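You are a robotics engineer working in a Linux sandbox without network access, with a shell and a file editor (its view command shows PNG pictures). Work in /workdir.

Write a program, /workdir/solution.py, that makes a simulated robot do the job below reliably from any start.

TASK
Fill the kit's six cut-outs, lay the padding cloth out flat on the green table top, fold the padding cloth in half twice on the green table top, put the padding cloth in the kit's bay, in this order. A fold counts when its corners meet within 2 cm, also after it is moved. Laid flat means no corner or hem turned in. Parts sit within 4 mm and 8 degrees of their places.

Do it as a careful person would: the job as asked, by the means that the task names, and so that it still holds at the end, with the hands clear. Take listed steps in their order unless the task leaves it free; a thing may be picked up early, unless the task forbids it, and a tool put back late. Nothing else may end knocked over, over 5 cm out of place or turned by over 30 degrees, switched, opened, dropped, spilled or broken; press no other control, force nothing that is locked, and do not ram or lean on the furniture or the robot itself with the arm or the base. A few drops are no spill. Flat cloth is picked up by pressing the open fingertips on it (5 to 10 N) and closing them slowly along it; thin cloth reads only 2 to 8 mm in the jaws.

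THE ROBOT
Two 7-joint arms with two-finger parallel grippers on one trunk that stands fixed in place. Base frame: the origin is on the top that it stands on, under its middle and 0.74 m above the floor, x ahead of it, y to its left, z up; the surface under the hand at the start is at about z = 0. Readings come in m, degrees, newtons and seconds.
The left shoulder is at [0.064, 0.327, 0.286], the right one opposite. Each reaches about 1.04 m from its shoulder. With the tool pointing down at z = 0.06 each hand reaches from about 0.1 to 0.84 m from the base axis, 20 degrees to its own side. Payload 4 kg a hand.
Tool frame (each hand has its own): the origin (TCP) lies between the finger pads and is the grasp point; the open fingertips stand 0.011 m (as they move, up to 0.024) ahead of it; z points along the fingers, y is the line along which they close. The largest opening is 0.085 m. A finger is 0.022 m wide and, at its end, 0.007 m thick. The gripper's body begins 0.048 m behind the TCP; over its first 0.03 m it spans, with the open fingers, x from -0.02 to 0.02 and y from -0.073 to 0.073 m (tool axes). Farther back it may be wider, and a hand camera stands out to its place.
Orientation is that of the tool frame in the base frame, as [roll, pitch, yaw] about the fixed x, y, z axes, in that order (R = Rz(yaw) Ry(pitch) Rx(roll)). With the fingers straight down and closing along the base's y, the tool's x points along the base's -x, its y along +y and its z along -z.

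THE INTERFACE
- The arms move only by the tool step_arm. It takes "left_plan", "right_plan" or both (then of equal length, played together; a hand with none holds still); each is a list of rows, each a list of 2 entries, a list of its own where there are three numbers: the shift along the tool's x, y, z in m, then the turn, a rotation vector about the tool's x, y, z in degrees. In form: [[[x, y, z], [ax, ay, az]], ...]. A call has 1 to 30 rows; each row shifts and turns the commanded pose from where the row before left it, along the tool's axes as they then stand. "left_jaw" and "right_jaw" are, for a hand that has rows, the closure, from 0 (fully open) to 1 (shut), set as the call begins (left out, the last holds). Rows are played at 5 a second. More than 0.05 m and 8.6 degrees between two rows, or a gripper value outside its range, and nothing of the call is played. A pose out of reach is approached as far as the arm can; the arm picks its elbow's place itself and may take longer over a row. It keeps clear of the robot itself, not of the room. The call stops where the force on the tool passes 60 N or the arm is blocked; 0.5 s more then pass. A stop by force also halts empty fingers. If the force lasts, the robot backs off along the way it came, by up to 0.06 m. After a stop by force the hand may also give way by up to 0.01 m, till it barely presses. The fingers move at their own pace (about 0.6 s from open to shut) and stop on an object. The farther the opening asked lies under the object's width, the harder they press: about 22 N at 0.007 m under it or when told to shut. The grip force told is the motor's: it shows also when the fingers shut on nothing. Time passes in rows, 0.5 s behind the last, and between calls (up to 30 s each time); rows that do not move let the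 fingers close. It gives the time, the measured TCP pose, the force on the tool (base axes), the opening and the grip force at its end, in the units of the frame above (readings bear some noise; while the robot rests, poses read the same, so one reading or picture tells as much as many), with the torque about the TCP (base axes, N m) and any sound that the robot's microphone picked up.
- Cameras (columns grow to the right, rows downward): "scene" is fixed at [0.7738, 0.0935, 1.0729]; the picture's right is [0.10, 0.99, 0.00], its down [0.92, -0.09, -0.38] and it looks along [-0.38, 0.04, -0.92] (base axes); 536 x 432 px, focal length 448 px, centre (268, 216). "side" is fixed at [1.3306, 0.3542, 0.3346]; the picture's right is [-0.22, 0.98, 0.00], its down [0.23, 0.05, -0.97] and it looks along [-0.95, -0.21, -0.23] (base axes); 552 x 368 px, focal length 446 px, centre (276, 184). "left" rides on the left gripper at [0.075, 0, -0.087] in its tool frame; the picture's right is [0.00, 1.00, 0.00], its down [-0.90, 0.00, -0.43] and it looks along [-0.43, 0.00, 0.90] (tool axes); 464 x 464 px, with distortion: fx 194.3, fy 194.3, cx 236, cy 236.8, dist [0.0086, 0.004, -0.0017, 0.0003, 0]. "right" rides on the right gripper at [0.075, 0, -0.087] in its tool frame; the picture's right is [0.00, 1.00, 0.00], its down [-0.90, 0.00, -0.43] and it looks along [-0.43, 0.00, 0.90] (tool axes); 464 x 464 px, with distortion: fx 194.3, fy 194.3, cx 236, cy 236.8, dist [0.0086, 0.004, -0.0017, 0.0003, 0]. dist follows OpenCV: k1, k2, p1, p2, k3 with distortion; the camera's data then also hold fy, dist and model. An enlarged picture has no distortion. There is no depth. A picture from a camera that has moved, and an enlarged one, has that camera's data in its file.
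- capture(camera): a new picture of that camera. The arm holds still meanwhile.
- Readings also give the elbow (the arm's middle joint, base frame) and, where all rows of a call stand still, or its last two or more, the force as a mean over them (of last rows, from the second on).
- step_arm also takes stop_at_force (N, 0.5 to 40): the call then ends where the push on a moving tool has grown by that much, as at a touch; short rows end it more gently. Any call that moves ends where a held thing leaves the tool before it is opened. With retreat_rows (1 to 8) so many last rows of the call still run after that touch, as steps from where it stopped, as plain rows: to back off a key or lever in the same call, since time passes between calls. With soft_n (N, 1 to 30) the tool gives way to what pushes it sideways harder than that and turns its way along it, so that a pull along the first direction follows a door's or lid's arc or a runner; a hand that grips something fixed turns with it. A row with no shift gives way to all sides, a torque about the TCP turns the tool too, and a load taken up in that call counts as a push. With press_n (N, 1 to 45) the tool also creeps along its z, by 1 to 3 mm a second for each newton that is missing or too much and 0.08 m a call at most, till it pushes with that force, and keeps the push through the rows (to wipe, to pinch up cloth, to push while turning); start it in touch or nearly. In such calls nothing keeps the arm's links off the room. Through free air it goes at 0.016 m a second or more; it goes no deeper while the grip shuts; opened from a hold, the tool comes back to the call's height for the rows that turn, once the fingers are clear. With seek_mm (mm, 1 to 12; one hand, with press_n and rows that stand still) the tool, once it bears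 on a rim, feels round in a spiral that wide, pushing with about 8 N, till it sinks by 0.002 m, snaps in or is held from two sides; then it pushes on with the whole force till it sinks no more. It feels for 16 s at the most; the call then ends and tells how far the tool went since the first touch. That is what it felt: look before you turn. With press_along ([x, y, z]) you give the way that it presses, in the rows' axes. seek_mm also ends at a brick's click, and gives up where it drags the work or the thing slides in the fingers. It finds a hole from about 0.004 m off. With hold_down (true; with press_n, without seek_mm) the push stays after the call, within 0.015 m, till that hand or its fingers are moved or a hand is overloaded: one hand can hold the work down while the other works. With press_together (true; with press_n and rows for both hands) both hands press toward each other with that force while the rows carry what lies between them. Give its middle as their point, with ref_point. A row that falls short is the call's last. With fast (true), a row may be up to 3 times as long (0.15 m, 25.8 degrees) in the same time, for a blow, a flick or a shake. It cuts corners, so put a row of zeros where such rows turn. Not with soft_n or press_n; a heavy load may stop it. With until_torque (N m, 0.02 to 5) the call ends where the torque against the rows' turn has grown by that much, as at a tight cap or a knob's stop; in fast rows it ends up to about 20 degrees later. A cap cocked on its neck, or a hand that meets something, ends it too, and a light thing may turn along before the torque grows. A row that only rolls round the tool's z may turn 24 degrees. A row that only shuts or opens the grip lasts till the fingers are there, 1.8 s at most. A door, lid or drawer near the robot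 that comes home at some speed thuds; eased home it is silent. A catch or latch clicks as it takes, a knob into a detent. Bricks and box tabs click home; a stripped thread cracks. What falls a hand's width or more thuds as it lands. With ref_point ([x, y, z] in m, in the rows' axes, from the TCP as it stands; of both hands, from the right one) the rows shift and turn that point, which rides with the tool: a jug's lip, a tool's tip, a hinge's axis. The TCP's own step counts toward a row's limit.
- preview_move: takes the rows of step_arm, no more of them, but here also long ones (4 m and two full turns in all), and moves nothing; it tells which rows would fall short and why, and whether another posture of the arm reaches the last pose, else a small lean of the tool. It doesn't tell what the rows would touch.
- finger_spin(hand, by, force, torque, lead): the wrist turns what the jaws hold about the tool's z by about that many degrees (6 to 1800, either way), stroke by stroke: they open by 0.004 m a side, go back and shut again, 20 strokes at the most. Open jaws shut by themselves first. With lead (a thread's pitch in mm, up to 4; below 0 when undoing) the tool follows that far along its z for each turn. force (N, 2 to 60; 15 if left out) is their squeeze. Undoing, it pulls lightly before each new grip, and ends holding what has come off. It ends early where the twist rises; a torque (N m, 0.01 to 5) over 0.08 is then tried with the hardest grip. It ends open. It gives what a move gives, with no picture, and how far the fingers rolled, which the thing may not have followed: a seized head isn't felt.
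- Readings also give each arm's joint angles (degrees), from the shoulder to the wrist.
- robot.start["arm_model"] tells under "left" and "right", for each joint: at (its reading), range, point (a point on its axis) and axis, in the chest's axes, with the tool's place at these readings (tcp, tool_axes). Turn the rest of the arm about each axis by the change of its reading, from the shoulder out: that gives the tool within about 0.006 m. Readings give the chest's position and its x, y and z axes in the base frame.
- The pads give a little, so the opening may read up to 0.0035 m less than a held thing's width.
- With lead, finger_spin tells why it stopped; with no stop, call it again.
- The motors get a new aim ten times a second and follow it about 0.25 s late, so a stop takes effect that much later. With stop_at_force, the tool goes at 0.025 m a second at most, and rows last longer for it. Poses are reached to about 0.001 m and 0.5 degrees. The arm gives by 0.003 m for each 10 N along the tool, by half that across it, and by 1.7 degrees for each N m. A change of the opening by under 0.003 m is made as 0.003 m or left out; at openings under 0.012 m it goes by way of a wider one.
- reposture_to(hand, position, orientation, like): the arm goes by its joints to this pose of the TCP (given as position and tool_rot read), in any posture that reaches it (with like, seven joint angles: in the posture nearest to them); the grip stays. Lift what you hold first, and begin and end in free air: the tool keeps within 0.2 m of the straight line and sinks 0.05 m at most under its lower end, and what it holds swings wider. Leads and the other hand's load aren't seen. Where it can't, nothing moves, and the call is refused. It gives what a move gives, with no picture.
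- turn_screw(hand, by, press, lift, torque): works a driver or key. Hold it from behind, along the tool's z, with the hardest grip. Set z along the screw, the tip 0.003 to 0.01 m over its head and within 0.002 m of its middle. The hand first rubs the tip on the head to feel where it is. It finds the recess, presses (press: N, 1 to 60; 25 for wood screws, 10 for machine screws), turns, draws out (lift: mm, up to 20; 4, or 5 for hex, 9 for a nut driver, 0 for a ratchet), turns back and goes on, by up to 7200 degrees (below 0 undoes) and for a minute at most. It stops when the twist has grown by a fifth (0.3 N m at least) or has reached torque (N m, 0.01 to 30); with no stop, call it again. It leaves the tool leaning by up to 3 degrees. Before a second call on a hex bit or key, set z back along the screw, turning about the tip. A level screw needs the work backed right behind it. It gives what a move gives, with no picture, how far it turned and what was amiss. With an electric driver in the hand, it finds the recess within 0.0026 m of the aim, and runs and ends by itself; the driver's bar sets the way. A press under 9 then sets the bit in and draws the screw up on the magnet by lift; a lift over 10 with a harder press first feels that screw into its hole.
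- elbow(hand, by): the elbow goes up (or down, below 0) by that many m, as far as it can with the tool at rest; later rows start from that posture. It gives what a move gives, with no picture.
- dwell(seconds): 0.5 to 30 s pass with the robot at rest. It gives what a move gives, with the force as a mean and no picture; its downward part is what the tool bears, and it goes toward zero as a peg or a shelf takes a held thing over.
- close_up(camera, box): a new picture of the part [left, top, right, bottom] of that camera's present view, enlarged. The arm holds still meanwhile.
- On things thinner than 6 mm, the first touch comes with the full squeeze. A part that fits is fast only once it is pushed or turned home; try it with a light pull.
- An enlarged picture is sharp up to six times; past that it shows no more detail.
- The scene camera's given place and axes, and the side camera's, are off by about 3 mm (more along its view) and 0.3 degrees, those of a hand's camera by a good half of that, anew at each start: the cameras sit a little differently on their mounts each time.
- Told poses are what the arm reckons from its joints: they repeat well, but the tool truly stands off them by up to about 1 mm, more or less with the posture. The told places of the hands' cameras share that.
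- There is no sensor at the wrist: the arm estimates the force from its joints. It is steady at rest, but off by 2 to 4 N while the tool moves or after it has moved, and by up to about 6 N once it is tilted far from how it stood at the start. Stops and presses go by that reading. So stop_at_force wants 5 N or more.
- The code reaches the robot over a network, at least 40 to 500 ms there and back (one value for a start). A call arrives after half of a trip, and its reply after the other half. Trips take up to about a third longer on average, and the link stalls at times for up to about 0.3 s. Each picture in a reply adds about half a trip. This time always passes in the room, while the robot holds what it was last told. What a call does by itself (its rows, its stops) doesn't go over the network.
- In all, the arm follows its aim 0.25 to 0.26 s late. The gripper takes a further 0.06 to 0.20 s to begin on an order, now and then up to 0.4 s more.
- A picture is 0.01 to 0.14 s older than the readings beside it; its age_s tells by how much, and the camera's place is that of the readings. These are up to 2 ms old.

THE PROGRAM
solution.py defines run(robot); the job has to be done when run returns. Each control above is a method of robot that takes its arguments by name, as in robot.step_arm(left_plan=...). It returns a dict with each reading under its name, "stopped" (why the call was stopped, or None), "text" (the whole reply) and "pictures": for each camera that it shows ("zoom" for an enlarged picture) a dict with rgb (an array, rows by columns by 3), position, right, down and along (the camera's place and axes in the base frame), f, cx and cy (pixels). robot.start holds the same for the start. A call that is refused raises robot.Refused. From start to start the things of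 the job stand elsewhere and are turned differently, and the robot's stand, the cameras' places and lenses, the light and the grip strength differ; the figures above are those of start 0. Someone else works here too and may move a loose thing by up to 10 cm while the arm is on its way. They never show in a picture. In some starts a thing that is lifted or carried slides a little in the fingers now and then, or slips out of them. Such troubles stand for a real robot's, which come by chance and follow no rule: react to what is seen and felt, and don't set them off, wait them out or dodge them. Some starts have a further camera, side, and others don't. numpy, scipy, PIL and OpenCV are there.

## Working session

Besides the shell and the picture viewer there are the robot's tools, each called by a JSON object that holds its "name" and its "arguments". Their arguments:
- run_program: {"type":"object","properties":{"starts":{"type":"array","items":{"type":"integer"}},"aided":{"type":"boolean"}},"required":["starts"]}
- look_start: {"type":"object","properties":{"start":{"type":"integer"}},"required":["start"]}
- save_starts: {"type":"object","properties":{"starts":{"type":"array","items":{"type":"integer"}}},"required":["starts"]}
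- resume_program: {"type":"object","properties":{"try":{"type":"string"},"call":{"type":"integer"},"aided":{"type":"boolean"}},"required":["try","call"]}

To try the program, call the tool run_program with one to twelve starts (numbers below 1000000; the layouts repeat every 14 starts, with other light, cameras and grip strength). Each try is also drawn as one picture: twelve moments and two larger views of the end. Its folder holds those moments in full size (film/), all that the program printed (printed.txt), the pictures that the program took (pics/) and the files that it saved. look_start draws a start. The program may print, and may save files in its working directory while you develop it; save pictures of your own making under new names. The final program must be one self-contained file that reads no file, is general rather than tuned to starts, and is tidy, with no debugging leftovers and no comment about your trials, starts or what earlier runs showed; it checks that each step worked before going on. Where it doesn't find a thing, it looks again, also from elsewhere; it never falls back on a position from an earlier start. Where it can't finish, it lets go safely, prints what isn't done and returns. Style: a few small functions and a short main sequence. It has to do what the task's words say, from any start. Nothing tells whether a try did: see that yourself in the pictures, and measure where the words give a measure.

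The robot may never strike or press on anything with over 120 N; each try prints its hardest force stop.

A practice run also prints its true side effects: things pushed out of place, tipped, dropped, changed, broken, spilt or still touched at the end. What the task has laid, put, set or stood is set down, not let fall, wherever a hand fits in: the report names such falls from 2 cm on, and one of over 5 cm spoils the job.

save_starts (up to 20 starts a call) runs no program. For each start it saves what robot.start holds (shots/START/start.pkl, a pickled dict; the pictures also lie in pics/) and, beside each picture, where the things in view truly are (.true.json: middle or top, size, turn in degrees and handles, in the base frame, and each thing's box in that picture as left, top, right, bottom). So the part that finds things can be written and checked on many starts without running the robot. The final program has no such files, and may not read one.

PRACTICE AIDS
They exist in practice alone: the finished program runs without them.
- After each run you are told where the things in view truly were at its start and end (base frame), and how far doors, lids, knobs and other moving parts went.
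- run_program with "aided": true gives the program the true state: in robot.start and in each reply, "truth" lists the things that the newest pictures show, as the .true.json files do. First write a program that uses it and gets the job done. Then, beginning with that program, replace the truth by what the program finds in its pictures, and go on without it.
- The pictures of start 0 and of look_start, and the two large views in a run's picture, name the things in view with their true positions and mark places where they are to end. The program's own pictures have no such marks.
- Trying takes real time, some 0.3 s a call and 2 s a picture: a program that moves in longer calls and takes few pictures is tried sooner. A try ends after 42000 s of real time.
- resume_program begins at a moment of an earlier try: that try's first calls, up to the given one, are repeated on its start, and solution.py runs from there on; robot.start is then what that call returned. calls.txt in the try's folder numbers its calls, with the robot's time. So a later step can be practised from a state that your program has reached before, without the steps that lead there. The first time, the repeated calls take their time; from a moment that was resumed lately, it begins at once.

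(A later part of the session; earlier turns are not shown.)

```bash
cd /workdir; python3 - <<'E'
import re,glob
for f in sorted(glob.glob('runs/06[03]_*/log.txt')):
    L=open(f).read().split('\n'); last=''
    for l in L:
        if '#' in l and 'sides' in l: last=l
        m=re.search(r'frame .*hems (\[.*?\]) missing (\[.*?\])',l)
        if m:
            miss=[float(x) for x in re.findall(r'[\d.]+',m[2])]
            if max(miss)<26:
                z=re.findall(r'\(-?\d+ -?\d+ (-?\d+)\)',last); t=re.search(r'open.*',last)[0]
                print(f[5:-8],m[1].replace('.',''),m[2].replace('.',''),'z',' '.join(z),t.replace('sides','').replace('diag',''))
E
```

```text
060_start0 [278 294 264 307] [ 9 12  3  4] z 1 1 1 1 open 0.83 top 0.022  [253 294 222 309]  [387 379]
060_start0 [275 295 268 306] [ 7 13  3  3] z 1 1 1 1 open 0.84 top 0.021  [249 293 224 309]  [389 376]
060_start0 [276 295 266 306] [ 9 13  3  5] z 1 1 1 1 open 0.84 top 0.021  [248 291 224 309]  [388 374]
060_start0 [305 266 317 276] [9 3 3 3] z 1 1 1 1 open 0.86 top 0.016  [244 310 222 310]  [384 392]
060_start0 [279 310 264 318] [1 8 4 3] z 1 1 1 1 open 0.86 top 0.016  [250 312 222 311]  [387 394]
060_start0 [311 264 317 278] [4 2 4 1] z 1 1 1 1 open 0.86 top 0.016  [249 314 223 310]  [387 395]
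060_start0 [279 310 266 320] [1 5 4 2] z 1 1 1 1 open 0.86 top 0.016  [249 313 223 314]  [388 397]
060_start0 [289 264 320 281] [8 8 5 4] z 1 1 1 1 open 0.86 top 0.017  [250 280 223 312]  [367 389]
060_start0 [274 309 266 321] [1 7 5 3] z 1 1 1 1 open 0.89 top 0.017  [246 298 243 314]  [385 398]
060_start0 [276 311 274 319] [3 4 7 2] z 1 1 6 1 open 0.88 top 0.014  [246 306 247 315]  [393 400]
060_start0 [280 315 267 318] [ 0  6 10  1] z 1 1 4 1 open 0.89 top 0.015  [251 307 242 313]  [393 399]
060_start0 [280 315 264 318] [ 0  6 12  2] z 1 1 2 1 open 0.89 top 0.015  [250 306 241 313]  [390 399]
060_start0 [278 318 267 317] [1 6 7 1] z 1 1 1 1 open 0.89 top 0.015  [248 305 243 313]  [389 401]
060_start0 [278 317 266 319] [1 7 7 2] z 1 1 1 1 open 0.88 top 0.015  [247 305 242 314]  [389 400]
060_start0 [282 297 280 320] [ 3 10  3  4] z 1 1 12 1 open 0.88 top 0.016  [248 291 250 313]  [398 384]
060_start0 [282 293 279 320] [ 3 12  3  7] z 1 1 2 1 open 0.89 top 0.016  [248 291 250 313]  [404 378]
060_start0 [282 296 284 319] [ 3 12  2  3] z 1 1 3 1 open 0.89 top 0.016  [245 292 252 313]  [405 378]
060_start0 [280 298 282 319] [2 8 2 2] z 1 1 3 1 open 0.89 top 0.015  [245 287 252 315]  [407 372]
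060_start0 [280 295 282 319] [ 2 10  2  3] z 1 1 3 1 open 0.89 top 0.014  [245 283 251 315]  [406 369]
060_start0 [274 299 282 319] [ 2 10  1  3] z 1 1 3 1 open 0.89 top 0.013  [243 285 254 314]  [406 370]
060_start0 [274 298 284 319] [ 2 10  0  3] z 1 1 3 1 open 0.89 top 0.013  [241 285 253 313]  [405 369]
060_start0 [274 297 280 320] [3 9 2 3] z 1 1 3 1 open 0.88 top 0.014  [239 283 253 317]  [406 368]
060_start12 [303 294 279 304] [12 10  2 12] z 1 1 15 23 open 0.92 top 0.023  [292 264 299 296]  [433 378]
060_start12 [304 281 295 308] [11 19  5  6] z 1 1 8 23 open 0.94 top 0.023  [295 279 303 297]  [437 392]
060_start12 [303 275 295 308] [13 22  5  6] z 1 1 8 23 open 0.95 top 0.023  [305 279 303 298]  [444 392]
060_start12 [303 276 295 308] [13 21  5  7] z 1 1 8 23 open 0.95 top 0.023  [305 279 303 298]  [444 392]
060_start13 [278 256 308 270] [14  3 15 16] z 9 1 14 1 open 0.83 top 0.036  [267 274 227 276]  [391 346]
060_start13 [286 255 309 273] [ 5  4 18 14] z 7 1 14 1 open 0.83 top 0.036  [268 274 227 276]  [391 346]
060_start2 [285 292 305 307] [3 4 5 6] z 10 1 4 10 open 0.92 top 0.02  [306 310 275 294]  [427 410]
060_start2 [313 299 305 311] [ 1 12  3  3] z 10 1 4 10 open 0.98 top 0.011  [305 313 306 297]  [439 425]
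060_start2 [312 314 310 310] [0 3 2 4] z 9 1 5 10 open 0.99 top 0.01  [310 312 311 312]  [443 437]
060_start2 [312 314 314 309] [1 4 1 3] z 6 1 5 10 open 1 top 0.01  [315 312 311 315]  [446 440]
060_start2 [314 314 315 310] [3 2 4 1] z 6 1 4 10 open 1 top 0.01  [316 317 311 312]  [447 441]
060_start3 [280 277 316 298] [15  7  3  4] z 1 4 1 1 open 0.89 top 0.017  [287 295 250 315]  [427 385]
060_start3 [296 278 313 299] [11  4  2  8] z 1 4 1 1 open 0.89 top 0.017  [287 300 251 314]  [431 383]
060_start3 [296 279 314 297] [12  2  2  7] z 1 4 1 1 open 0.89 top 0.017  [286 300 252 313]  [433 381]
060_start3 [312 281 312 278] [17  4  2  6] z 1 4 1 1 open 0.91 top 0.016  [284 315 252 313]  [428 397]
060_start3 [311 280 312 280] [16  5  2  7] z 1 4 1 1 open 0.91 top 0.016  [284 315 252 313]  [428 397]
060_start3 [310 279 312 284] [13  4  2  7] z 1 4 1 1 open 0.91 top 0.016  [284 315 252 313]  [428 397]
060_start3 [309 277 311 289] [9 4 1 7] z 1 4 1 1 open 0.9 top 0.017  [281 314 249 313]  [428 391]
060_start3 [306 278 312 274] [23  5  2  4] z 1 4 1 1 open 0.91 top 0.016  [281 313 249 314]  [426 394]
060_start3 [255 296 295 312] [20 16  3  3] z 1 11 1 1 open 0.89 top 0.026  [285 308 290 263]  [422 387]
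060_start3 [254 294 295 311] [21 17  2  4] z 1 11 1 1 open 0.89 top 0.026  [285 308 291 263]  [423 387]
060_start3 [252 297 295 312] [22 16  3  3] z 1 11 1 1 open 0.89 top 0.026  [285 308 291 263]  [423 387]
060_start4 [293 277 307 272] [10  5  5  6] z 1 1 2 7 open 0.85 top 0.031  [265 287 269 295]  [411 378]
060_start4 [303 276 311 279] [4 4 8 1] z 1 1 6 7 open 0.87 top 0.028  [270 287 270 304]  [420 379]
060_start4 [275 310 296 305] [ 1  3  5 11] z 1 1 1 2 open 0.88 top 0.018  [268 283 296 313]  [432 385]
060_start4 [280 310 292 303] [ 3  4  2 11] z 1 1 1 3 open 0.88 top 0.016  [270 283 290 312]  [435 379]
060_start4 [278 310 297 307] [1 3 1 9] z 1 1 1 2 open 0.9 top 0.018  [269 287 289 314]  [429 389]
060_start4 [310 298 317 274] [2 2 7 5] z 1 1 1 2 open 0.89 top 0.015  [269 293 287 313]  [432 389]
060_start4 [271 315 298 316] [6 3 3 6] z 1 1 1 3 open 0.9 top 0.015  [269 290 287 315]  [432 388]
063_start0 [300 309 312 290] [ 3 10  3  6] z 6 10 9 1 open 0.94 top 0.034  [289 305 294 295]  [423 414]
063_start0 [284 312 314 314] [13 11  3  5] z 2 7 9 2 open 0.95 top 0.034  [314 310 297 287]  [426 428]
063_start0 [304 311 314 306] [8 3 4 3] z 4 7 8 1 open 0.96 top 0.033  [306 311 308 303]  [432 436]
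063_start0 [309 311 313 305] [6 3 3 2] z 3 7 8 1 open 0.97 top 0.033  [304 310 308 309]  [432 438]
063_start0 [300 311 315 313] [13  4  2  3] z 3 7 9 1 open 0.96 top 0.034  [313 310 306 300]  [431 438]
063_start1 [305 306 311 310] [3 5 3 2] z 4 1 2 6 open 0.97 top 0.009  [313 307 306 310]  [440 434]
063_start1 [310 312 309 311] [2 5 3 1] z 4 1 1 6 open 0.99 top 0.008  [313 313 312 310]  [445 438]
063_start10 [302 306 296 309] [ 5  5  3 11] z 12 16 7 1 open 0.95 top 0.016  [293 297 306 308]  [435 415]
063_start10 [303 309 313 306] [5 4 3 2] z 12 12 7 1 open 0.97 top 0.012  [309 305 306 310]  [439 430]
063_start10 [312 309 314 306] [5 3 2 2] z 12 12 4 1 open 0.97 top 0.012  [309 304 314 309]  [442 432]
063_start10 [310 309 310 313] [4 3 3 0] z 12 13 3 1 open 0.99 top 0.013  [306 309 315 310]  [442 434]
063_start12 [311 316 315 296] [2 3 5 5] z 1 10 13 10 open 0.97 top 0.013  [296 311 311 307]  [434 432]
063_start12 [312 317 315 313] [1 4 2 2] z 3 8 13 10 open 0.98 top 0.013  [313 312 311 310]  [441 440]
063_start13 [304 300 311 313] [11  7  6  6] z 10 1 1 13 open 0.98 top 0.02  [314 311 297 307]  [437 432]
063_start13 [311 311 310 284] [25  4  3  5] z 10 1 1 1 open 1 top 0.01  [314 311 310 309]  [440 440]
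063_start13 [313 311 310 285] [24  4  3  5] z 10 1 1 2 open 1 top 0.01  [314 311 310 309]  [440 440]
063_start13 [307 312 294 286] [24  4 15  5] z 10 1 1 1 open 0.97 top 0.015  [294 276 291 302]  [435 386]
063_start2 [279 309 306 281] [23 18  3  6] z 3 16 1 10 open 0.95 top 0.021  [307 305 274 283]  [426 398]
063_start3 [266 300 311 307] [19 18  3  1] z 7 1 1 17 open 0.93 top 0.017  [290 278 307 309]  [432 403]
063_start3 [262 301 312 309] [23 18  2  2] z 7 1 1 17 open 0.94 top 0.017  [290 285 305 309]  [436 403]
063_start4 [304 260 296 285] [12  7 21  7] z 1 1 11 1 open 0.88 top 0.02  [299 284 298 247]  [407 391]
063_start5 [307 262 286 311] [5 3 4 2] z 1 1 1 5 open 0.86 top 0.042  [236 287 312 305]  [393 409]
063_start5 [305 272 280 308] [9 3 3 1] z 1 1 1 5 open 0.86 top 0.042  [245 282 311 302]  [387 416]
063_start5 [302 273 281 308] [9 3 2 2] z 1 1 1 5 open 0.86 top 0.043  [247 284 309 301]  [384 419]
063_start5 [299 286 305 301] [2 3 9 7] z 1 1 1 13 open 0.91 top 0.042  [308 304 297 285]  [423 421]
063_start5 [300 304 293 297] [3 2 1 4] z 1 1 1 6 open 0.91 top 0.042  [296 301 301 305]  [428 422]
063_start5 [302 295 310 296] [4 3 5 4] z 1 1 1 6 open 0.91 top 0.042  [312 301 305 295]  [431 426]
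063_start5 [302 308 299 297] [4 1 1 4] z 1 1 1 6 open 0.9 top 0.042  [301 301 303 308]  [433 424]
063_start5 [306 297 299 314] [1 3 2 5] z 1 1 2 6 open 0.93 top 0.042  [304 316 306 298]  [437 428]
063_start5 [306 290 311 311] [2 4 6 4] z 1 1 2 6 open 0.94 top 0.042  [313 312 306 291]  [435 429]
063_start5 [310 289 288 309] [ 2  2  9 12] z 1 1 4 3 open 0.9 top 0.042  [279 303 310 289]  [431 403]
063_start5 [310 287 295 309] [ 2  3 14 17] z 5 1 4 3 open 0.91 top 0.042  [283 304 310 288]  [438 397]
063_start5 [306 306 287 301] [ 3  2  1 15] z 2 1 4 2 open 0.92 top 0.042  [286 294 307 307]  [438 406]
063_start5 [301 303 296 301] [3 2 2 9] z 1 1 1 14 open 0.92 top 0.036  [298 303 299 303]  [433 417]
063_start5 [298 300 310 303] [5 1 1 6] z 2 1 1 14 open 0.93 top 0.035  [311 305 295 299]  [435 420]
063_start5 [312 297 308 308] [2 3 6 4] z 3 1 1 9 open 0.95 top 0.035  [308 310 312 297]  [439 428]
063_start5 [306 309 300 307] [4 2 2 5] z 1 1 1 9 open 0.93 top 0.035  [303 310 305 309]  [438 429]
063_start5 [313 307 300 310] [3 2 2 3] z 1 1 1 9 open 0.94 top 0.035  [302 312 311 306]  [439 431]
063_start5 [306 301 310 310] [4 2 4 5] z 2 1 1 9 open 0.95 top 0.036  [312 311 305 301]  [439 430]
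063_start5 [302 309 306 306] [5 3 1 3] z 2 1 1 9 open 0.93 top 0.036  [307 309 302 308]  [438 429]
063_start5 [305 302 310 307] [5 3 3 5] z 1 1 1 9 open 0.94 top 0.037  [313 309 303 302]  [438 429]
063_start5 [305 299 311 312] [4 3 5 5] z 1 1 2 9 open 0.95 top 0.037  [314 315 304 299]  [440 430]
063_start7 [272 300 311 290] [15 15 15  3] z 1 22 7 1 open 0.93 top 0.022  [288 301 270 229]  [392 373]
063_start7 [276 302 311 297] [18 12 15  4] z 1 22 7 1 open 0.95 top 0.022  [290 300 279 247]  [408 379]
063_start7 [302 304 312 286] [23  5 14  4] z 1 22 7 1 open 0.96 top 0.022  [294 301 279 259]  [419 380]
063_start7 [301 307 310 286] [23  5 13  3] z 1 22 7 1 open 0.96 top 0.022  [294 301 281 257]  [419 380]
063_start7 [310 313 310 289] [2 4 5 3] z 1 18 6 1 open 0.94 top 0.018  [305 306 310 290]  [434 422]
063_start7 [308 312 315 316] [4 5 6 3] z 1 17 6 1 open 0.98 top 0.017  [304 306 313 315]  [444 430]
063_start7 [318 314 312 313] [1 1 5 3] z 1 13 6 1 open 0.99 top 0.013  [313 308 310 315]  [446 434]
063_start9 [311 310 311 307] [4 7 6 3] z 1 2 1 19 open 0.99 top 0.019  [311 314 307 302]  [442 430]
063_start9 [312 310 310 316] [1 7 5 1] z 1 2 1 10 open 0.99 top 0.01  [310 314 310 313]  [444 438]
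```

```bash
cd /workdir && wc -l src/*.py dev/*.py | tail -60 && cat src/a_core.py
```

```text
   219 src/a_core.py
   166 src/b_eyes.py
   159 src/c_kit.py
   179 src/d_fill.py
   138 src/e_shape.py
   129 src/f_hands.py
   186 src/g_spread.py
    55 src/h_fold.py
  1232 dev/S.py
    22 dev/_v.py
    23 dev/aided_parts.py
    53 dev/cl.py
    83 dev/dev.py
     2 dev/flip.py
   126 dev/lib.py
    11 dev/mont.py
    24 dev/old_e_cloth.py
    10 dev/t1.py
    27 dev/t10.py
    10 dev/t11.py
     9 dev/t12.py
    18 dev/t13.py
    31 dev/t14.py
    15 dev/t2.py
    19 dev/t3.py
    10 dev/t4.py
    18 dev/t5.py
    29 dev/t6.py
    16 dev/t7.py
    19 dev/t8.py
    17 dev/t9.py
    33 dev/vw.py
    41 dev/x1.py
    43 dev/x10.py
    54 dev/x11.py
    24 dev/x12.py
    16 dev/x13.py
    16 dev/x14.py
    34 dev/x15.py
    16 dev/x16.py
    27 dev/x17.py
    32 dev/x18.py
    23 dev/x19.py
    11 dev/x2.py
    15 dev/x20.py
    11 dev/x21.py
    21 dev/x22.py
    18 dev/x3.py
    21 dev/x4.py
    14 dev/x5.py
    28 dev/x6.py
    28 dev/x7.py
    24 dev/x8.py
    22 dev/x9.py
     5 dev/xm.py
  3632 total
"""Fill the kit's cut-outs, spread the padding cloth, fold it twice and put it in the bay."""
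import contextlib
import itertools
from collections import namedtuple

import cv2
import numpy as np
from scipy.optimize import least_squares
from scipy.spatial.transform import Rotation

SIDE = {"left": 1, "right": -1}
FULL_GAP = 0.085
OTHER = {"left": "right", "right": "left"}
STILL = [[0, 0, 0], [0, 0, 0]]

# A hand's pose: TCP place, yaw (the camera is on the side yaw + 180, the jaws close along
# yaw + 90) and tilt (the way the wrist leans, in degrees; None leans only as reach needs).
Pose = namedtuple("Pose", "xy z yaw tilt", defaults=(None, None))


class Failed(Exception):
    """A step of the job could not be done."""


# ---------------------------------------------------------------- geometry

def unit(degrees):
    return np.array([np.cos(np.radians(degrees)), np.sin(np.radians(degrees))])


def heading(vector):
    return np.degrees(np.arctan2(vector[1], vector[0]))


def length(vectors):
    return np.linalg.norm(vectors, axis=-1)


def cross(a, b):
    return a[..., 0] * b[..., 1] - a[..., 1] * b[..., 0]


def wrap(angle, centre=0, period=360):
    return (angle - centre + period / 2) % period - period / 2 + centre


def turned(points, degrees):
    return np.asarray(points, float) @ np.array([unit(degrees), unit(degrees + 90)])


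def raised(points, z):
    points = np.asarray(points, float)
    return np.concatenate([points, np.full(points.shape[:-1] + (1,), z)], -1)


def tool_rotation(yaw, tilt=(0, 0)):
    upright = Rotation.from_euler("xyz", [180, 0, 180 + yaw], degrees=True)
    return Rotation.from_rotvec([-tilt[1], tilt[0], 0], degrees=True) * upright


def shoulder(hand):
    return np.array([0.064, 0.327 * SIDE[hand]])


def reach(hand, xy):
    return length(xy - shoulder(hand))


def easy_yaw(hand, xy):
    """The yaw at which the wrist joint is in the middle of its range."""
    return heading(xy - shoulder(hand)) + 180


def fitting_yaw(hand, xy, yaw, period=360):
    return wrap(yaw, easy_yaw(hand, xy), period)


def strain(hand, xy, yaw):
    """A cost that grows as a yaw nears the end of the wrist's range."""
    turn = abs(yaw - easy_yaw(hand, xy))
    return turn / 100 + max(turn - 125, 0) / 5 + max(turn - 155, 0) * 3


def needed_tilt(hand, xy, z, way=None):
    """The smallest lean of the tool, along a way or else to the shoulder, that lets the arm get there."""
    upper, fore, tool = 0.421, 0.315, 0.31
    way = unit(easy_yaw(hand, xy) if way is None else way)
    for lean in sorted(range(-50, 51), key=abs):
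        wrist = xy + tool * np.sin(np.radians(lean)) * way
        out, up = reach(hand, wrist), z + tool * np.cos(np.radians(lean)) - 0.286
        span = np.hypot(out, up)
        if 0.262 < span < 0.715:
            opening = np.arccos((upper ** 2 + span ** 2 - fore ** 2) / (2 * upper * span))
            lift = np.degrees(np.arctan2(out, up) - opening)
            bend = np.degrees(np.arccos((span ** 2 - upper ** 2 - fore ** 2) / (2 * upper * fore)))
            if lift > 8 and 180 - lift - bend - lean * way @ unit(easy_yaw(hand, wrist)) < 110:
                return lean * way
    return np.zeros(2)


def leans(hands, poses):
    """The tilts for hands that move together: as reach needs, the left one away from the right when they are close."""
    apart = np.subtract(poses[0].xy, poses[-1].xy)
    way = heading(apart) + 90 if 0 < length(apart) < 0.3 else None
    splay = 11 * unit(heading(apart)) * (0 < length(apart) < 0.16)
    return [needed_tilt(hand, pose.xy, pose.z, way) + side * splay * (hand == "left")
            for hand, pose, side in zip(hands, poses, (1, -1))]


def tip_ahead(gap):
    """How far the fingertips stand ahead of the TCP at an opening."""
    return np.interp(gap, [0, 0.02, 0.043, 0.055, 0.07, 0.085],
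                     [0.0235, 0.0233, 0.022, 0.02, 0.0165, 0.0105])


# ---------------------------------------------------------------- arms

class Arms:
    """Moves the hands through poses and keeps the latest readings."""

    def __init__(self, robot):
        self.robot = robot
        self.reading = robot.start

    def call(self, control, **arguments):
        reply = getattr(self.robot, control)(**arguments)
        if "left_position" in reply:
            self.reading = reply
        dev.called(self, control, reply)  #dev
        return reply

    def gap(self, hand):
        return self.reading[hand + "_finger_gap"]

    def force(self, hand):
        return np.array(self.reading[hand + "_wrist_force"])

    def pose(self, hand):
        """The measured pose, its yaw counted as the wrist joint is wound."""
        x, y, z = self.reading[hand + "_position"]
        rotation = Rotation.from_euler("xyz", self.reading[hand + "_tool_rot"], degrees=True)
        spin = (rotation * tool_rotation(0).inv()).as_quat()
        wound = easy_yaw(hand, (x, y)) - SIDE[hand] * self.reading[hand + "_joint angles"][6]
        yaw = wrap(np.degrees(2 * np.arctan2(spin[2], spin[3])), wound)
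        lean = (rotation * tool_rotation(yaw).inv()).as_rotvec(degrees=True)
        return Pose(np.array([x, y]), z, yaw, np.array([lean[1], -lean[0]]))

    def rows(self, paths, step, turn):
        """Rows that take the hands through their lists of poses together."""
        now = {hand: np.hstack(self.pose(hand)) for hand in paths}
        plans = {hand + "_plan": [] for hand in paths}
        for poses in zip(*paths.values()):
            goals = {hand: np.hstack([xy, z, now[hand][3] if yaw is None else yaw, lean if tilt is None else tilt])
                     for hand, (xy, z, yaw, tilt), lean in zip(paths, poses, leans(paths, poses))}
            changes = np.array([goals[hand] - now[hand] for hand in paths])
            count = 1 + int(max(length(changes[:, :3]).max() / step, length(changes[:, 3:]).max() / turn))
            for hand, change in zip(paths, changes):
                rotations = [tool_rotation(state[3], state[4:])
                             for state in np.linspace(now[hand], goals[hand], count + 1)]
                plans[hand + "_plan"] += [[a.inv().apply(change[:3] / count).tolist(),
                                           (a.inv() * b).as_rotvec(degrees=True).tolist()]
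                                          for a, b in zip(rotations, rotations[1:])]
            now = goals
        return plans

    def move(self, paths, step=0.045, turn=8, settle=0, gap=None, **options):
        """Takes each hand through its list of poses; tells whether all arrived."""
        plans = {name: plan + [STILL] * settle for name, plan in self.rows(paths, step, turn).items()}
        if gap is not None:
            options.update({hand + "_jaw": 1 - gap / FULL_GAP for hand in paths})
        for first in range(0, max(map(len, plans.values())), 30):
            part = {name: plan[first:first + 30] for name, plan in plans.items()}
            if self.call("step_arm", **part, **options)["stopped"]:
                return False
        dev.short(self, paths)  #dev
        return all(length(np.hstack(self.pose(hand))[:3] - np.hstack(path[-1][:2])) < 0.014
                   for hand, path in paths.items())

    def go(self, hand, *path, **options):
        return self.move({hand: path}, **options)

    def can(self, paths):
        """Whether the hands would get through their poses."""
        reply = self.call("preview_move", **self.rows(paths, 0.3, 60))
        dev.log("preview", reply["text"][:150])  #dev
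        return not any("fall short" in key for key in reply)

    def grip(self, hands, gap, rows=3, **options):
        """Sets the jaws while the hands stand still."""
        for hand in hands:
            options.update({hand + "_plan": [STILL] * rows, hand + "_jaw": 1 - gap / FULL_GAP})
        return self.call("step_arm", **options)

    def rise(self, hands, z, **options):
        poses = {hand: self.pose(hand) for hand in hands}
        return self.move({hand: [Pose(pose.xy, max(pose.z, z))] for hand, pose in poses.items()}, **options)

    def travel(self, hand, goal, *rest, **options):
        """Goes to a pose on an arc round the shoulder, which a straight line may pass too near."""
        here = self.pose(hand)
        ends = [(easy_yaw(hand, xy), reach(hand, xy), z, here.yaw if yaw is None else yaw)
                for xy, z, yaw, _ in (here, goal)]
        arc = np.linspace(*ends, 2 + int(abs(ends[1][0] - ends[0][0]) / 25))[1:-1]
        path = [Pose(shoulder(hand) - max(out, 0.29) * unit(angle), z, yaw) for angle, out, z, yaw in arc]
        return self.go(hand, *path, goal, *rest, **options)

    def park(self, hand, swing=20):
        """Takes a hand up and aside, and unwinds its arm if that is in an awkward posture."""
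        spot, pose = shoulder(hand) + 0.52 * unit(SIDE[hand] * swing), self.pose(hand)
        outside = shoulder(hand) - max(reach(hand, pose.xy), 0.34) * unit(easy_yaw(hand, pose.xy))
        if length(pose.xy - spot) > 0.01:
            self.go(hand, Pose(pose.xy, max(pose.z, 0.13)), Pose(outside, max(pose.z, 0.3)))
            self.travel(hand, Pose(spot, 0.36, 180))
        joints = self.reading[hand + "_joint angles"]
        if joints[1] < 3 or abs(joints[2]) > 50 or length(self.pose(hand).xy - spot) > 0.02:
            dev.log("reposture", hand, joints)  #dev
            with contextlib.suppress(self.robot.Refused):
                self.call("reposture_to", hand=hand, position=[*spot.tolist(), 0.36],
                          orientation=[180, 0, 0], like=[-swing, 30, 0, 90, 0, 70, swing])
```

```bash
cd /workdir && cat src/b_eyes.py src/c_kit.py
```

```text
# ---------------------------------------------------------------- pictures

CAMERA = (0.075, 0, -0.087)


class Picture:
    """A camera picture with its place in the room; colours are relative to the table's green."""

    def __init__(self, data, green=1.0):
        self.rgb = (np.asarray(data["rgb"], np.float32) + 2) / np.float32(green)
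        self.position = np.array(data["position"])
        self.axes = np.array([data["right"], data["down"], data["along"]]).T
        self.focal = np.array([data["f"], data.get("fy") or data["f"]])
        self.centre = np.array([data["cx"], data["cy"]])
        self.dist = data.get("dist")

    def pixels(self, points):
        seen = (np.asarray(points, float) - self.position) @ self.axes
        flat = seen[..., :2] / np.maximum(seen[..., 2:], 1e-3)
        if self.dist is not None:
            k1, k2, p1, p2, k3 = self.dist
            x, y = np.clip(flat[..., 0], -3, 3), np.clip(flat[..., 1], -3, 3)
            r = x * x + y * y
            scale = 1 + r * (k1 + r * (k2 + r * k3))
            flat = np.stack([x * scale + 2 * p1 * x * y + p2 * (r + 2 * x * x),
                             y * scale + 2 * p2 * x * y + p1 * (r + 2 * y * y)], -1)
        return self.centre + self.focal * flat

    def colours(self, points, blur=0.8):
        """The log colours at a grid of points; NaN where the picture does not show them."""
        uv = np.clip(self.pixels(points), -9, 9999).astype(np.float32)
        image = np.log(cv2.GaussianBlur(self.rgb, (0, 0), blur))
        return cv2.remap(image, uv[..., 0], uv[..., 1], cv2.INTER_LINEAR, borderValue=[np.nan] * 3)


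class Plan:
    """A picture redrawn as seen from above, on a level plane; rows run along y, columns along x."""

    def __init__(self, picture, centre, half, cell, z=0.0):
        self.cell, self.z = cell, z
        steps = np.arange(-round(half / cell), round(half / cell) + 1) * cell
        self.xy = np.asarray(centre) + np.dstack(np.meshgrid(steps, steps))
        red, green, blue = np.moveaxis(picture.colours(raised(self.xy, z)), -1, 0)
        self.seen = np.isfinite(green)
        self.light, self.red, self.blue = green, red - green, blue - green

    def mask(self, colour):
        red, blue = self.red, self.blue
        return {"green": (abs(red) < 0.16) & (abs(blue) < 0.2),
                "orange": (red > 0.78) & (blue < -0.3),
                "red": (red > 0.7) & (blue > -0.3),
                "yellow": (red > 0.25) & (red < 0.78) & (blue < -0.22),
                "grey": (red > 0.1) & (red < 0.5) & (abs(blue - 0.15) < 0.2) & (self.light > -0.5),
                "blue": (blue > 0.35) & (red < 0.25)}[colour]

    def disc(self, radius):
        size = 2 * round(radius / self.cell) + 1
        return cv2.getStructuringElement(cv2.MORPH_ELLIPSE, (size, size))

    def grown(self, mask, by):
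        return cv2.dilate(mask.astype(np.uint8), self.disc(by)) > 0

    def blobs(self, mask, bridge):
        """The mask's connected patches, largest first, with gaps up to bridge closed."""
        closed = cv2.morphologyEx(mask.astype(np.uint8), cv2.MORPH_CLOSE, self.disc(bridge / 2))
        _, labels, stats, _ = cv2.connectedComponentsWithStats(closed)
        return [labels == 1 + i for i in np.argsort(-stats[1:, 4])[:40]]

    def matches(self, feature, shapes, yaws, margin=0.002):
        """Yields the score, place and yaw of each match of some (polygon, value) pairs, best first."""
        radius = max(length(shape).max() for shape, _ in shapes)
        size = int(np.ceil((radius + margin) / self.cell))
        feature = np.nan_to_num(feature.astype(np.float32))
        feature += np.float32(0.01) * (np.indices(feature.shape).sum(0) % 2)
        best, best_yaw = -1, 0
        for yaw in yaws:
            drawing = np.zeros((2 * size + 1,) * 2, np.float32)
            for shape, value in shapes:
                corners = np.round((turned(shape, yaw) / self.cell + size) * 16).astype(np.int32)
                cv2.fillPoly(drawing, [corners], value, shift=4)
            scores = cv2.matchTemplate(feature, cv2.GaussianBlur(drawing, (0, 0), 1), cv2.TM_CCOEFF_NORMED)
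            best, best_yaw = np.maximum(best, scores), np.where(scores > best, yaw, best_yaw)
        places = self.xy[size:-size, size:-size]
        while True:
            cell = np.unravel_index(best.argmax(), best.shape)
            yield best[cell], places[cell], best_yaw[cell]
            best[length(places - places[cell]) < 1.5 * radius] = -1

    def within(self, polygon):
        corners = np.round((polygon - self.xy[0, 0]) / self.cell).astype(np.int32)
        return cv2.fillPoly(np.zeros(self.seen.shape, np.uint8), [corners], 1) > 0


class Rig(Arms):
    """The arms together with the cameras on their hands."""

    def __init__(self, robot):
        super().__init__(robot)
        self.green = {}
        self.bias = {hand: np.zeros(2) for hand in SIDE}

    def picture(self, hand, point=None, radius=None):
        """A hand camera's whole view, or an enlargement of what lies round a point."""
        pose = self.pose(hand)
        rotation = tool_rotation(pose.yaw, pose.tilt)
        if point is None:
            data = self.call("capture", camera=hand)["pictures"][hand]
        else:
            x, y, z = (rotation.inv().apply(point + raised(circle(radius), 0) - raised(pose.xy, pose.z)) - CAMERA).T
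            rim = (236, 236.8) + 194.3 * (np.array([y, -0.903 * x - 0.43 * z]) / np.maximum(0.903 * z - 0.43 * x, 0.03)).T
            frame = np.r_[np.clip(rim.min(0), 0, 424), np.clip(rim.max(0), 40, 464)]
            data = self.call("close_up", camera=hand, box=frame.tolist())["pictures"]["zoom"]
        picture = Picture(data, self.green.get(hand, 1.0))
        picture.position -= raised(turned(self.bias[hand], pose.yaw), 0)
        return picture

    def look(self, hand, point, yaw, radius, above=0.072, aside=0.0, step=0.045):
        """Brings a hand's camera over a point and takes an enlarged picture of it."""
        there = Pose(point[:2] + (0.055 - aside) * unit(yaw), point[2] + above, yaw)
        if length(np.hstack(self.pose(hand))[:4] - np.hstack(there[:3])) > 0.002:
            self.travel(hand, there, step=step, settle=1)
        self.balance(hand)
        return self.picture(hand, point, radius)

    def balance(self, hand):
        """Learns how a camera sees the table's green; tells whether that is known."""
        if hand not in self.green:
            rgb = cv2.GaussianBlur(self.picture(hand).rgb, (0, 0), 1.5).reshape(-1, 3)
            green = (rgb[:, 0] < 0.9 * rgb[:, 1]) & (rgb[:, 2] < rgb[:, 1]) & (rgb[:, 1] > 25)
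            if green.mean() > 0.03:
                self.green[hand] = np.median(rgb[green], 0)
        return hand in self.green


def edge_samples(polygon, spacing=0.002):
    """Points along a counter-clockwise polygon's sides, and the outward normals there."""
    points, normals = [], []
    for start, end in zip(polygon, np.roll(polygon, -1, 0)):
        count = max(round(length(end - start) / spacing) - 1, 1)
        points += list(np.linspace(start, end, count + 2)[1:-1])
        normals += [unit(heading(end - start) - 90)] * count
    return np.array(points), np.array(normals)


def fit_edges(picture, edges, xy, yaw, top, foot, faint):
    """Shifts and turns an upright shape onto its outline; also tells the share of it that fits."""
    for span in (0.004, 0.0022, 0.0022):
        arms, normals = turned(edges[0], yaw), turned(edges[1], yaw)
        facing = np.sum((picture.position[:2] - xy - arms) * normals, 1) > 0
        offsets = np.arange(span, -span, -0.0001)
        grid = np.concatenate([(xy + arms)[:, None] + offsets[:, None] * normals[:, None],
                               np.where(facing, foot, top)[:, None, None] + 0 * offsets[:, None]], 2)
        colours = np.nan_to_num(picture.colours(grid, blur=1.3))
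        change = length(colours[:, 6:] - colours[:, :-6])
        peaks = (change[:, 1:-1] >= change[:, :-2]) & (change[:, 1:-1] > change[:, 2:])
        peaks &= change[:, 1:-1] > np.maximum(faint * change.max(1, keepdims=True), 0.09)
        found, out = peaks.any(1), offsets[4 + peaks.argmax(1)]
        moves = np.c_[normals, cross(arms, normals) / 0.03, np.ones(len(out))]
        model = np.vstack([moves[found], np.diag([0.01, 0.01, 0.3, 1])])
        wanted = np.r_[out[found], 0, 0, 0, 0] * 1000
        shift = least_squares(lambda p: model @ p - wanted, np.zeros(4),
                              loss="cauchy", f_scale=span * 120).x / 1000
        xy, yaw = xy + shift[:2], yaw + np.degrees(shift[2] / 0.03)
    return xy, yaw, np.mean(found & (abs(moves @ shift - out) < 0.0007))


# ---------------------------------------------------------------- the kit and its parts

def circle(radius):
    return radius * unit(np.arange(0, 360, 10)).T


def box(x0, x1, y0, y1):
    return np.array([[x0, y0], [x1, y0], [x1, y1], [x0, y1]])


def angle_shape(size, thickness):
    low, high, inner = -size / 2, size / 2, thickness - size / 2
    return np.array([[low, low], [high, low], [high, inner], [inner, inner], [inner, high], [low, high]])


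def plate_edges():
    """The outer sides and the ends of a buckle's two side plates."""
    sides = [((0.017 * s, y), (s, 0)) for s in (1, -1) for y in np.linspace(-0.02, 0.02, 13)]
    ends = [((x * s, 0.024 * e), (0, e))
            for s in (1, -1) for e in (1, -1) for x in (0.0149, 0.0153, 0.0157)]
    return tuple(np.array(column, float) for column in zip(*sides + ends))


Place = namedtuple("Place", "xy yaw")
Kind = namedtuple("Kind", "name colour drawing edges top foot width grip_z grasps hole slot")
COIL = Kind(
    name="coil", colour="orange", drawing=[(circle(0.027), 1), (circle(0.004), 0)],
    edges=edge_samples(circle(0.004)), top=0.025, foot=0.025, width=0.055, grip_z=0.029,
    grasps=[Place((0, 0), 90), Place((0, 0), 270)], hole=circle(0.0287), slot=-0.0664)
BUCKLE = Kind(
    name="buckle", colour="grey",
    drawing=[(box(-0.017, 0.017, -0.023, 0.023), 0.7), (box(-0.013, 0.013, -0.011, 0.017), -0.5),
             (box(-0.013, 0.013, -0.017, -0.011), -1.5)],
    edges=plate_edges(), top=0.016, foot=0.004, width=0.034, grip_z=0.031,
    grasps=[Place((0, 0), 90), Place((0, 0), 270)], hole=box(-0.018, 0.018, -0.025, 0.025), slot=0.0065)
GUARD = Kind(
    name="guard", colour="red", drawing=[(angle_shape(0.04, 0.005), 1)],
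    edges=edge_samples(angle_shape(0.04, 0.005)), top=0.035, foot=0.0, width=0.005, grip_z=0.0375,
    grasps=[Place((-0.0175, 0.005), 90), Place((-0.0175, 0.005), 270),
            Place((0.005, -0.0175), 0), Place((0.005, -0.0175), 180)],
    hole=angle_shape(0.042, 0.007), slot=0.0752)
KINDS = (COIL, BUCKLE, GUARD)
ROWS = (-0.1405, -0.0718)
TRAY, BAY = box(-0.115, 0.115, -0.185, 0.185), box(-0.108, 0.108, -0.027, 0.179)
FOAM_TOP, HOLE_FLOOR, BAY_FLOOR, CARRY_Z = 0.024, 0.016, 0.004, 0.096
VIEWS = (Pose((0.52, 0.14), 0.33, 180), Pose((0.42, 0.02), 0.3, 90), Pose((0.53, 0.42), 0.35, 215),
         Pose((0.5, 0.2), 0.3, 270), Pose((0.38, -0.12), 0.3, 150), Pose((0.68, 0.3), 0.3, 150))


def views(rig):
    """Yields pictures of the table from one viewpoint after another."""
    for view in VIEWS:
        pose = rig.pose("left")
        outside = shoulder("left") - max(reach("left", pose.xy), 0.4) * unit(easy_yaw("left", pose.xy))
        rig.go("left", Pose(pose.xy, max(pose.z, 0.13)), Pose(outside, max(pose.z, 0.16)), view, gap=0.0)
        if rig.balance("left"):
            yield rig.picture("left")


def find_tray(rig):
    """The tray's place, from its grey foam with the cut-outs and the blue bay beside that."""
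    drawing = [(TRAY, 1), (BAY, -1)] + [(kind.hole + (kind.slot, row), 0) for kind in KINDS for row in ROWS]
    for picture in views(rig):
        plan = Plan(picture, (0.45, 0.3), 0.6, 0.003, FOAM_TOP)
        score, xy, yaw = next(plan.matches(1.0 * plan.mask("grey") - plan.mask("blue"), drawing, range(0, 360, 3)))
        dev.log("tray", score, xy, yaw)  #dev
        if score > 0.62:
            return Place(xy, yaw)
    raise Failed("the kit's tray was not found")


def clearance(tray, xy):
    """How far outside the tray a place is; below zero inside it."""
    return max(abs(turned(xy - tray.xy, -tray.yaw)) - TRAY.max(0))


def ground(tray, xy):
    """The height of what a loose part would stand on at a place."""
    if clearance(tray, xy) > 0:
        return 0.0
    return FOAM_TOP if turned(xy - tray.xy, -tray.yaw)[1] < -0.028 else BAY_FLOOR


def slot_place(tray, kind, row):
    return Place(tray.xy + turned((kind.slot, row), tray.yaw), tray.yaw)


def part_matches(plan, kind, step):
    feature = np.clip(plan.light, -1.5, 0.7) if kind is BUCKLE else plan.mask(kind.colour)
    return plan.matches(feature, kind.drawing, [0] if kind is COIL else range(0, 360, step))


def spot_parts(picture, kind, tray):
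    """Yields the score and rough place of whatever looks like a loose part of a kind."""
    plan = Plan(picture, (0.4, 0.15), 0.5, 0.002, kind.top * 0.8)
    table = plan.mask("green") | plan.mask("yellow")
    foreign = np.any([plan.mask(each) for each in ("orange", "red", "yellow") if each != kind.colour], 0)
    for score, xy, _ in itertools.islice(part_matches(plan, kind, 15), 25):
        distance = length(plan.xy - xy)
        core, ring = distance < 0.02, abs(distance - 0.048) < 0.012
        if score < 0.35 or table[core].mean() > 0.8 or kind is BUCKLE and foreign[core].mean() > 0.12:
            continue
        if xy[0] < 0.04 or length(xy) < 0.1:
            continue
        if clearance(tray, xy) < 0:
            yield score - (0.5 if ground(tray, xy) == FOAM_TOP or kind is BUCKLE else 0), xy
        elif table[ring].mean() > 0.5:
            yield score, xy


def loose_parts(rig, kind, tray, stray):
    """Yields places to try for a loose part, each with its picture; doubtful ones come last."""
    doubtful = []
    for picture in views(rig):
        if stray is not None:
            yield stray, picture
            stray = None
        for score, xy in spot_parts(picture, kind, tray):
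            if score > 0.55:
                yield xy, picture
            else:
                doubtful.append((score, xy, picture))
    for _, xy, picture in sorted(doubtful, key=lambda spot: -spot[0])[:10]:
        yield xy, picture


def free_spot(picture, near):
    """A bare place on the table that both hands get to."""
    plan = Plan(picture, (0.4, 0.1), 0.4, 0.004)
    bare = cv2.morphologyEx(plan.mask("green").astype(np.uint8), cv2.MORPH_CLOSE, plan.disc(0.004))
    room = cv2.distanceTransform(bare, cv2.DIST_L2, 5) * plan.cell
    room *= (abs(reach("left", plan.xy) - 0.48) < 0.13) & (abs(reach("right", plan.xy) - 0.5) < 0.17)
    if room.max() < 0.045:
        raise Failed("there is no bare place on the table to set a part down")
    merit = np.minimum(room, 0.07) - 0.03 * length(plan.xy - near)
    return plan.xy.reshape(-1, 2)[merit.argmax()]


def measure_part(picture, kind, guess, radius, base):
    """The exact place of an upright part near a guess, or None."""
    score, xy, yaw = next(part_matches(Plan(picture, guess, radius, 0.001, base + kind.top), kind, 4))
    xy, yaw, share = fit_edges(picture, kind.edges, xy, yaw, base + kind.top, base + kind.foot, 0.35)
    measure_part.dbg = score, share  #dev
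    if kind is BUCKLE:  # the black gap beside the cam tells its two ends apart
        across = np.linspace((-0.009, -0.0145), (0.009, -0.0145), 9)
        ends = picture.colours(raised(xy + turned([across, -across], yaw), base + kind.top))
        yaw += 180 * (ends[0].mean() > ends[1].mean())
    return Place(xy, yaw) if score > 0.4 and share > 0.55 and score + share > 1.15 else None


def measure_hole(picture, kind, guess, radius):
    """An empty cut-out's exact place, or None."""
    plan = Plan(picture, guess.xy, radius, 0.001, FOAM_TOP)
    score, xy, yaw = next(plan.matches(plan.light, [(kind.hole, -1)], guess.yaw + np.arange(-6, 7, 2)))
    xy, yaw, share = fit_edges(picture, edge_samples(kind.hole), xy, yaw, FOAM_TOP, FOAM_TOP, 0.1)
    measure_hole.dbg = score, share  #dev
    return Place(xy, guess.yaw if kind is COIL else yaw) if score > 0.6 and share > 0.5 else None
```

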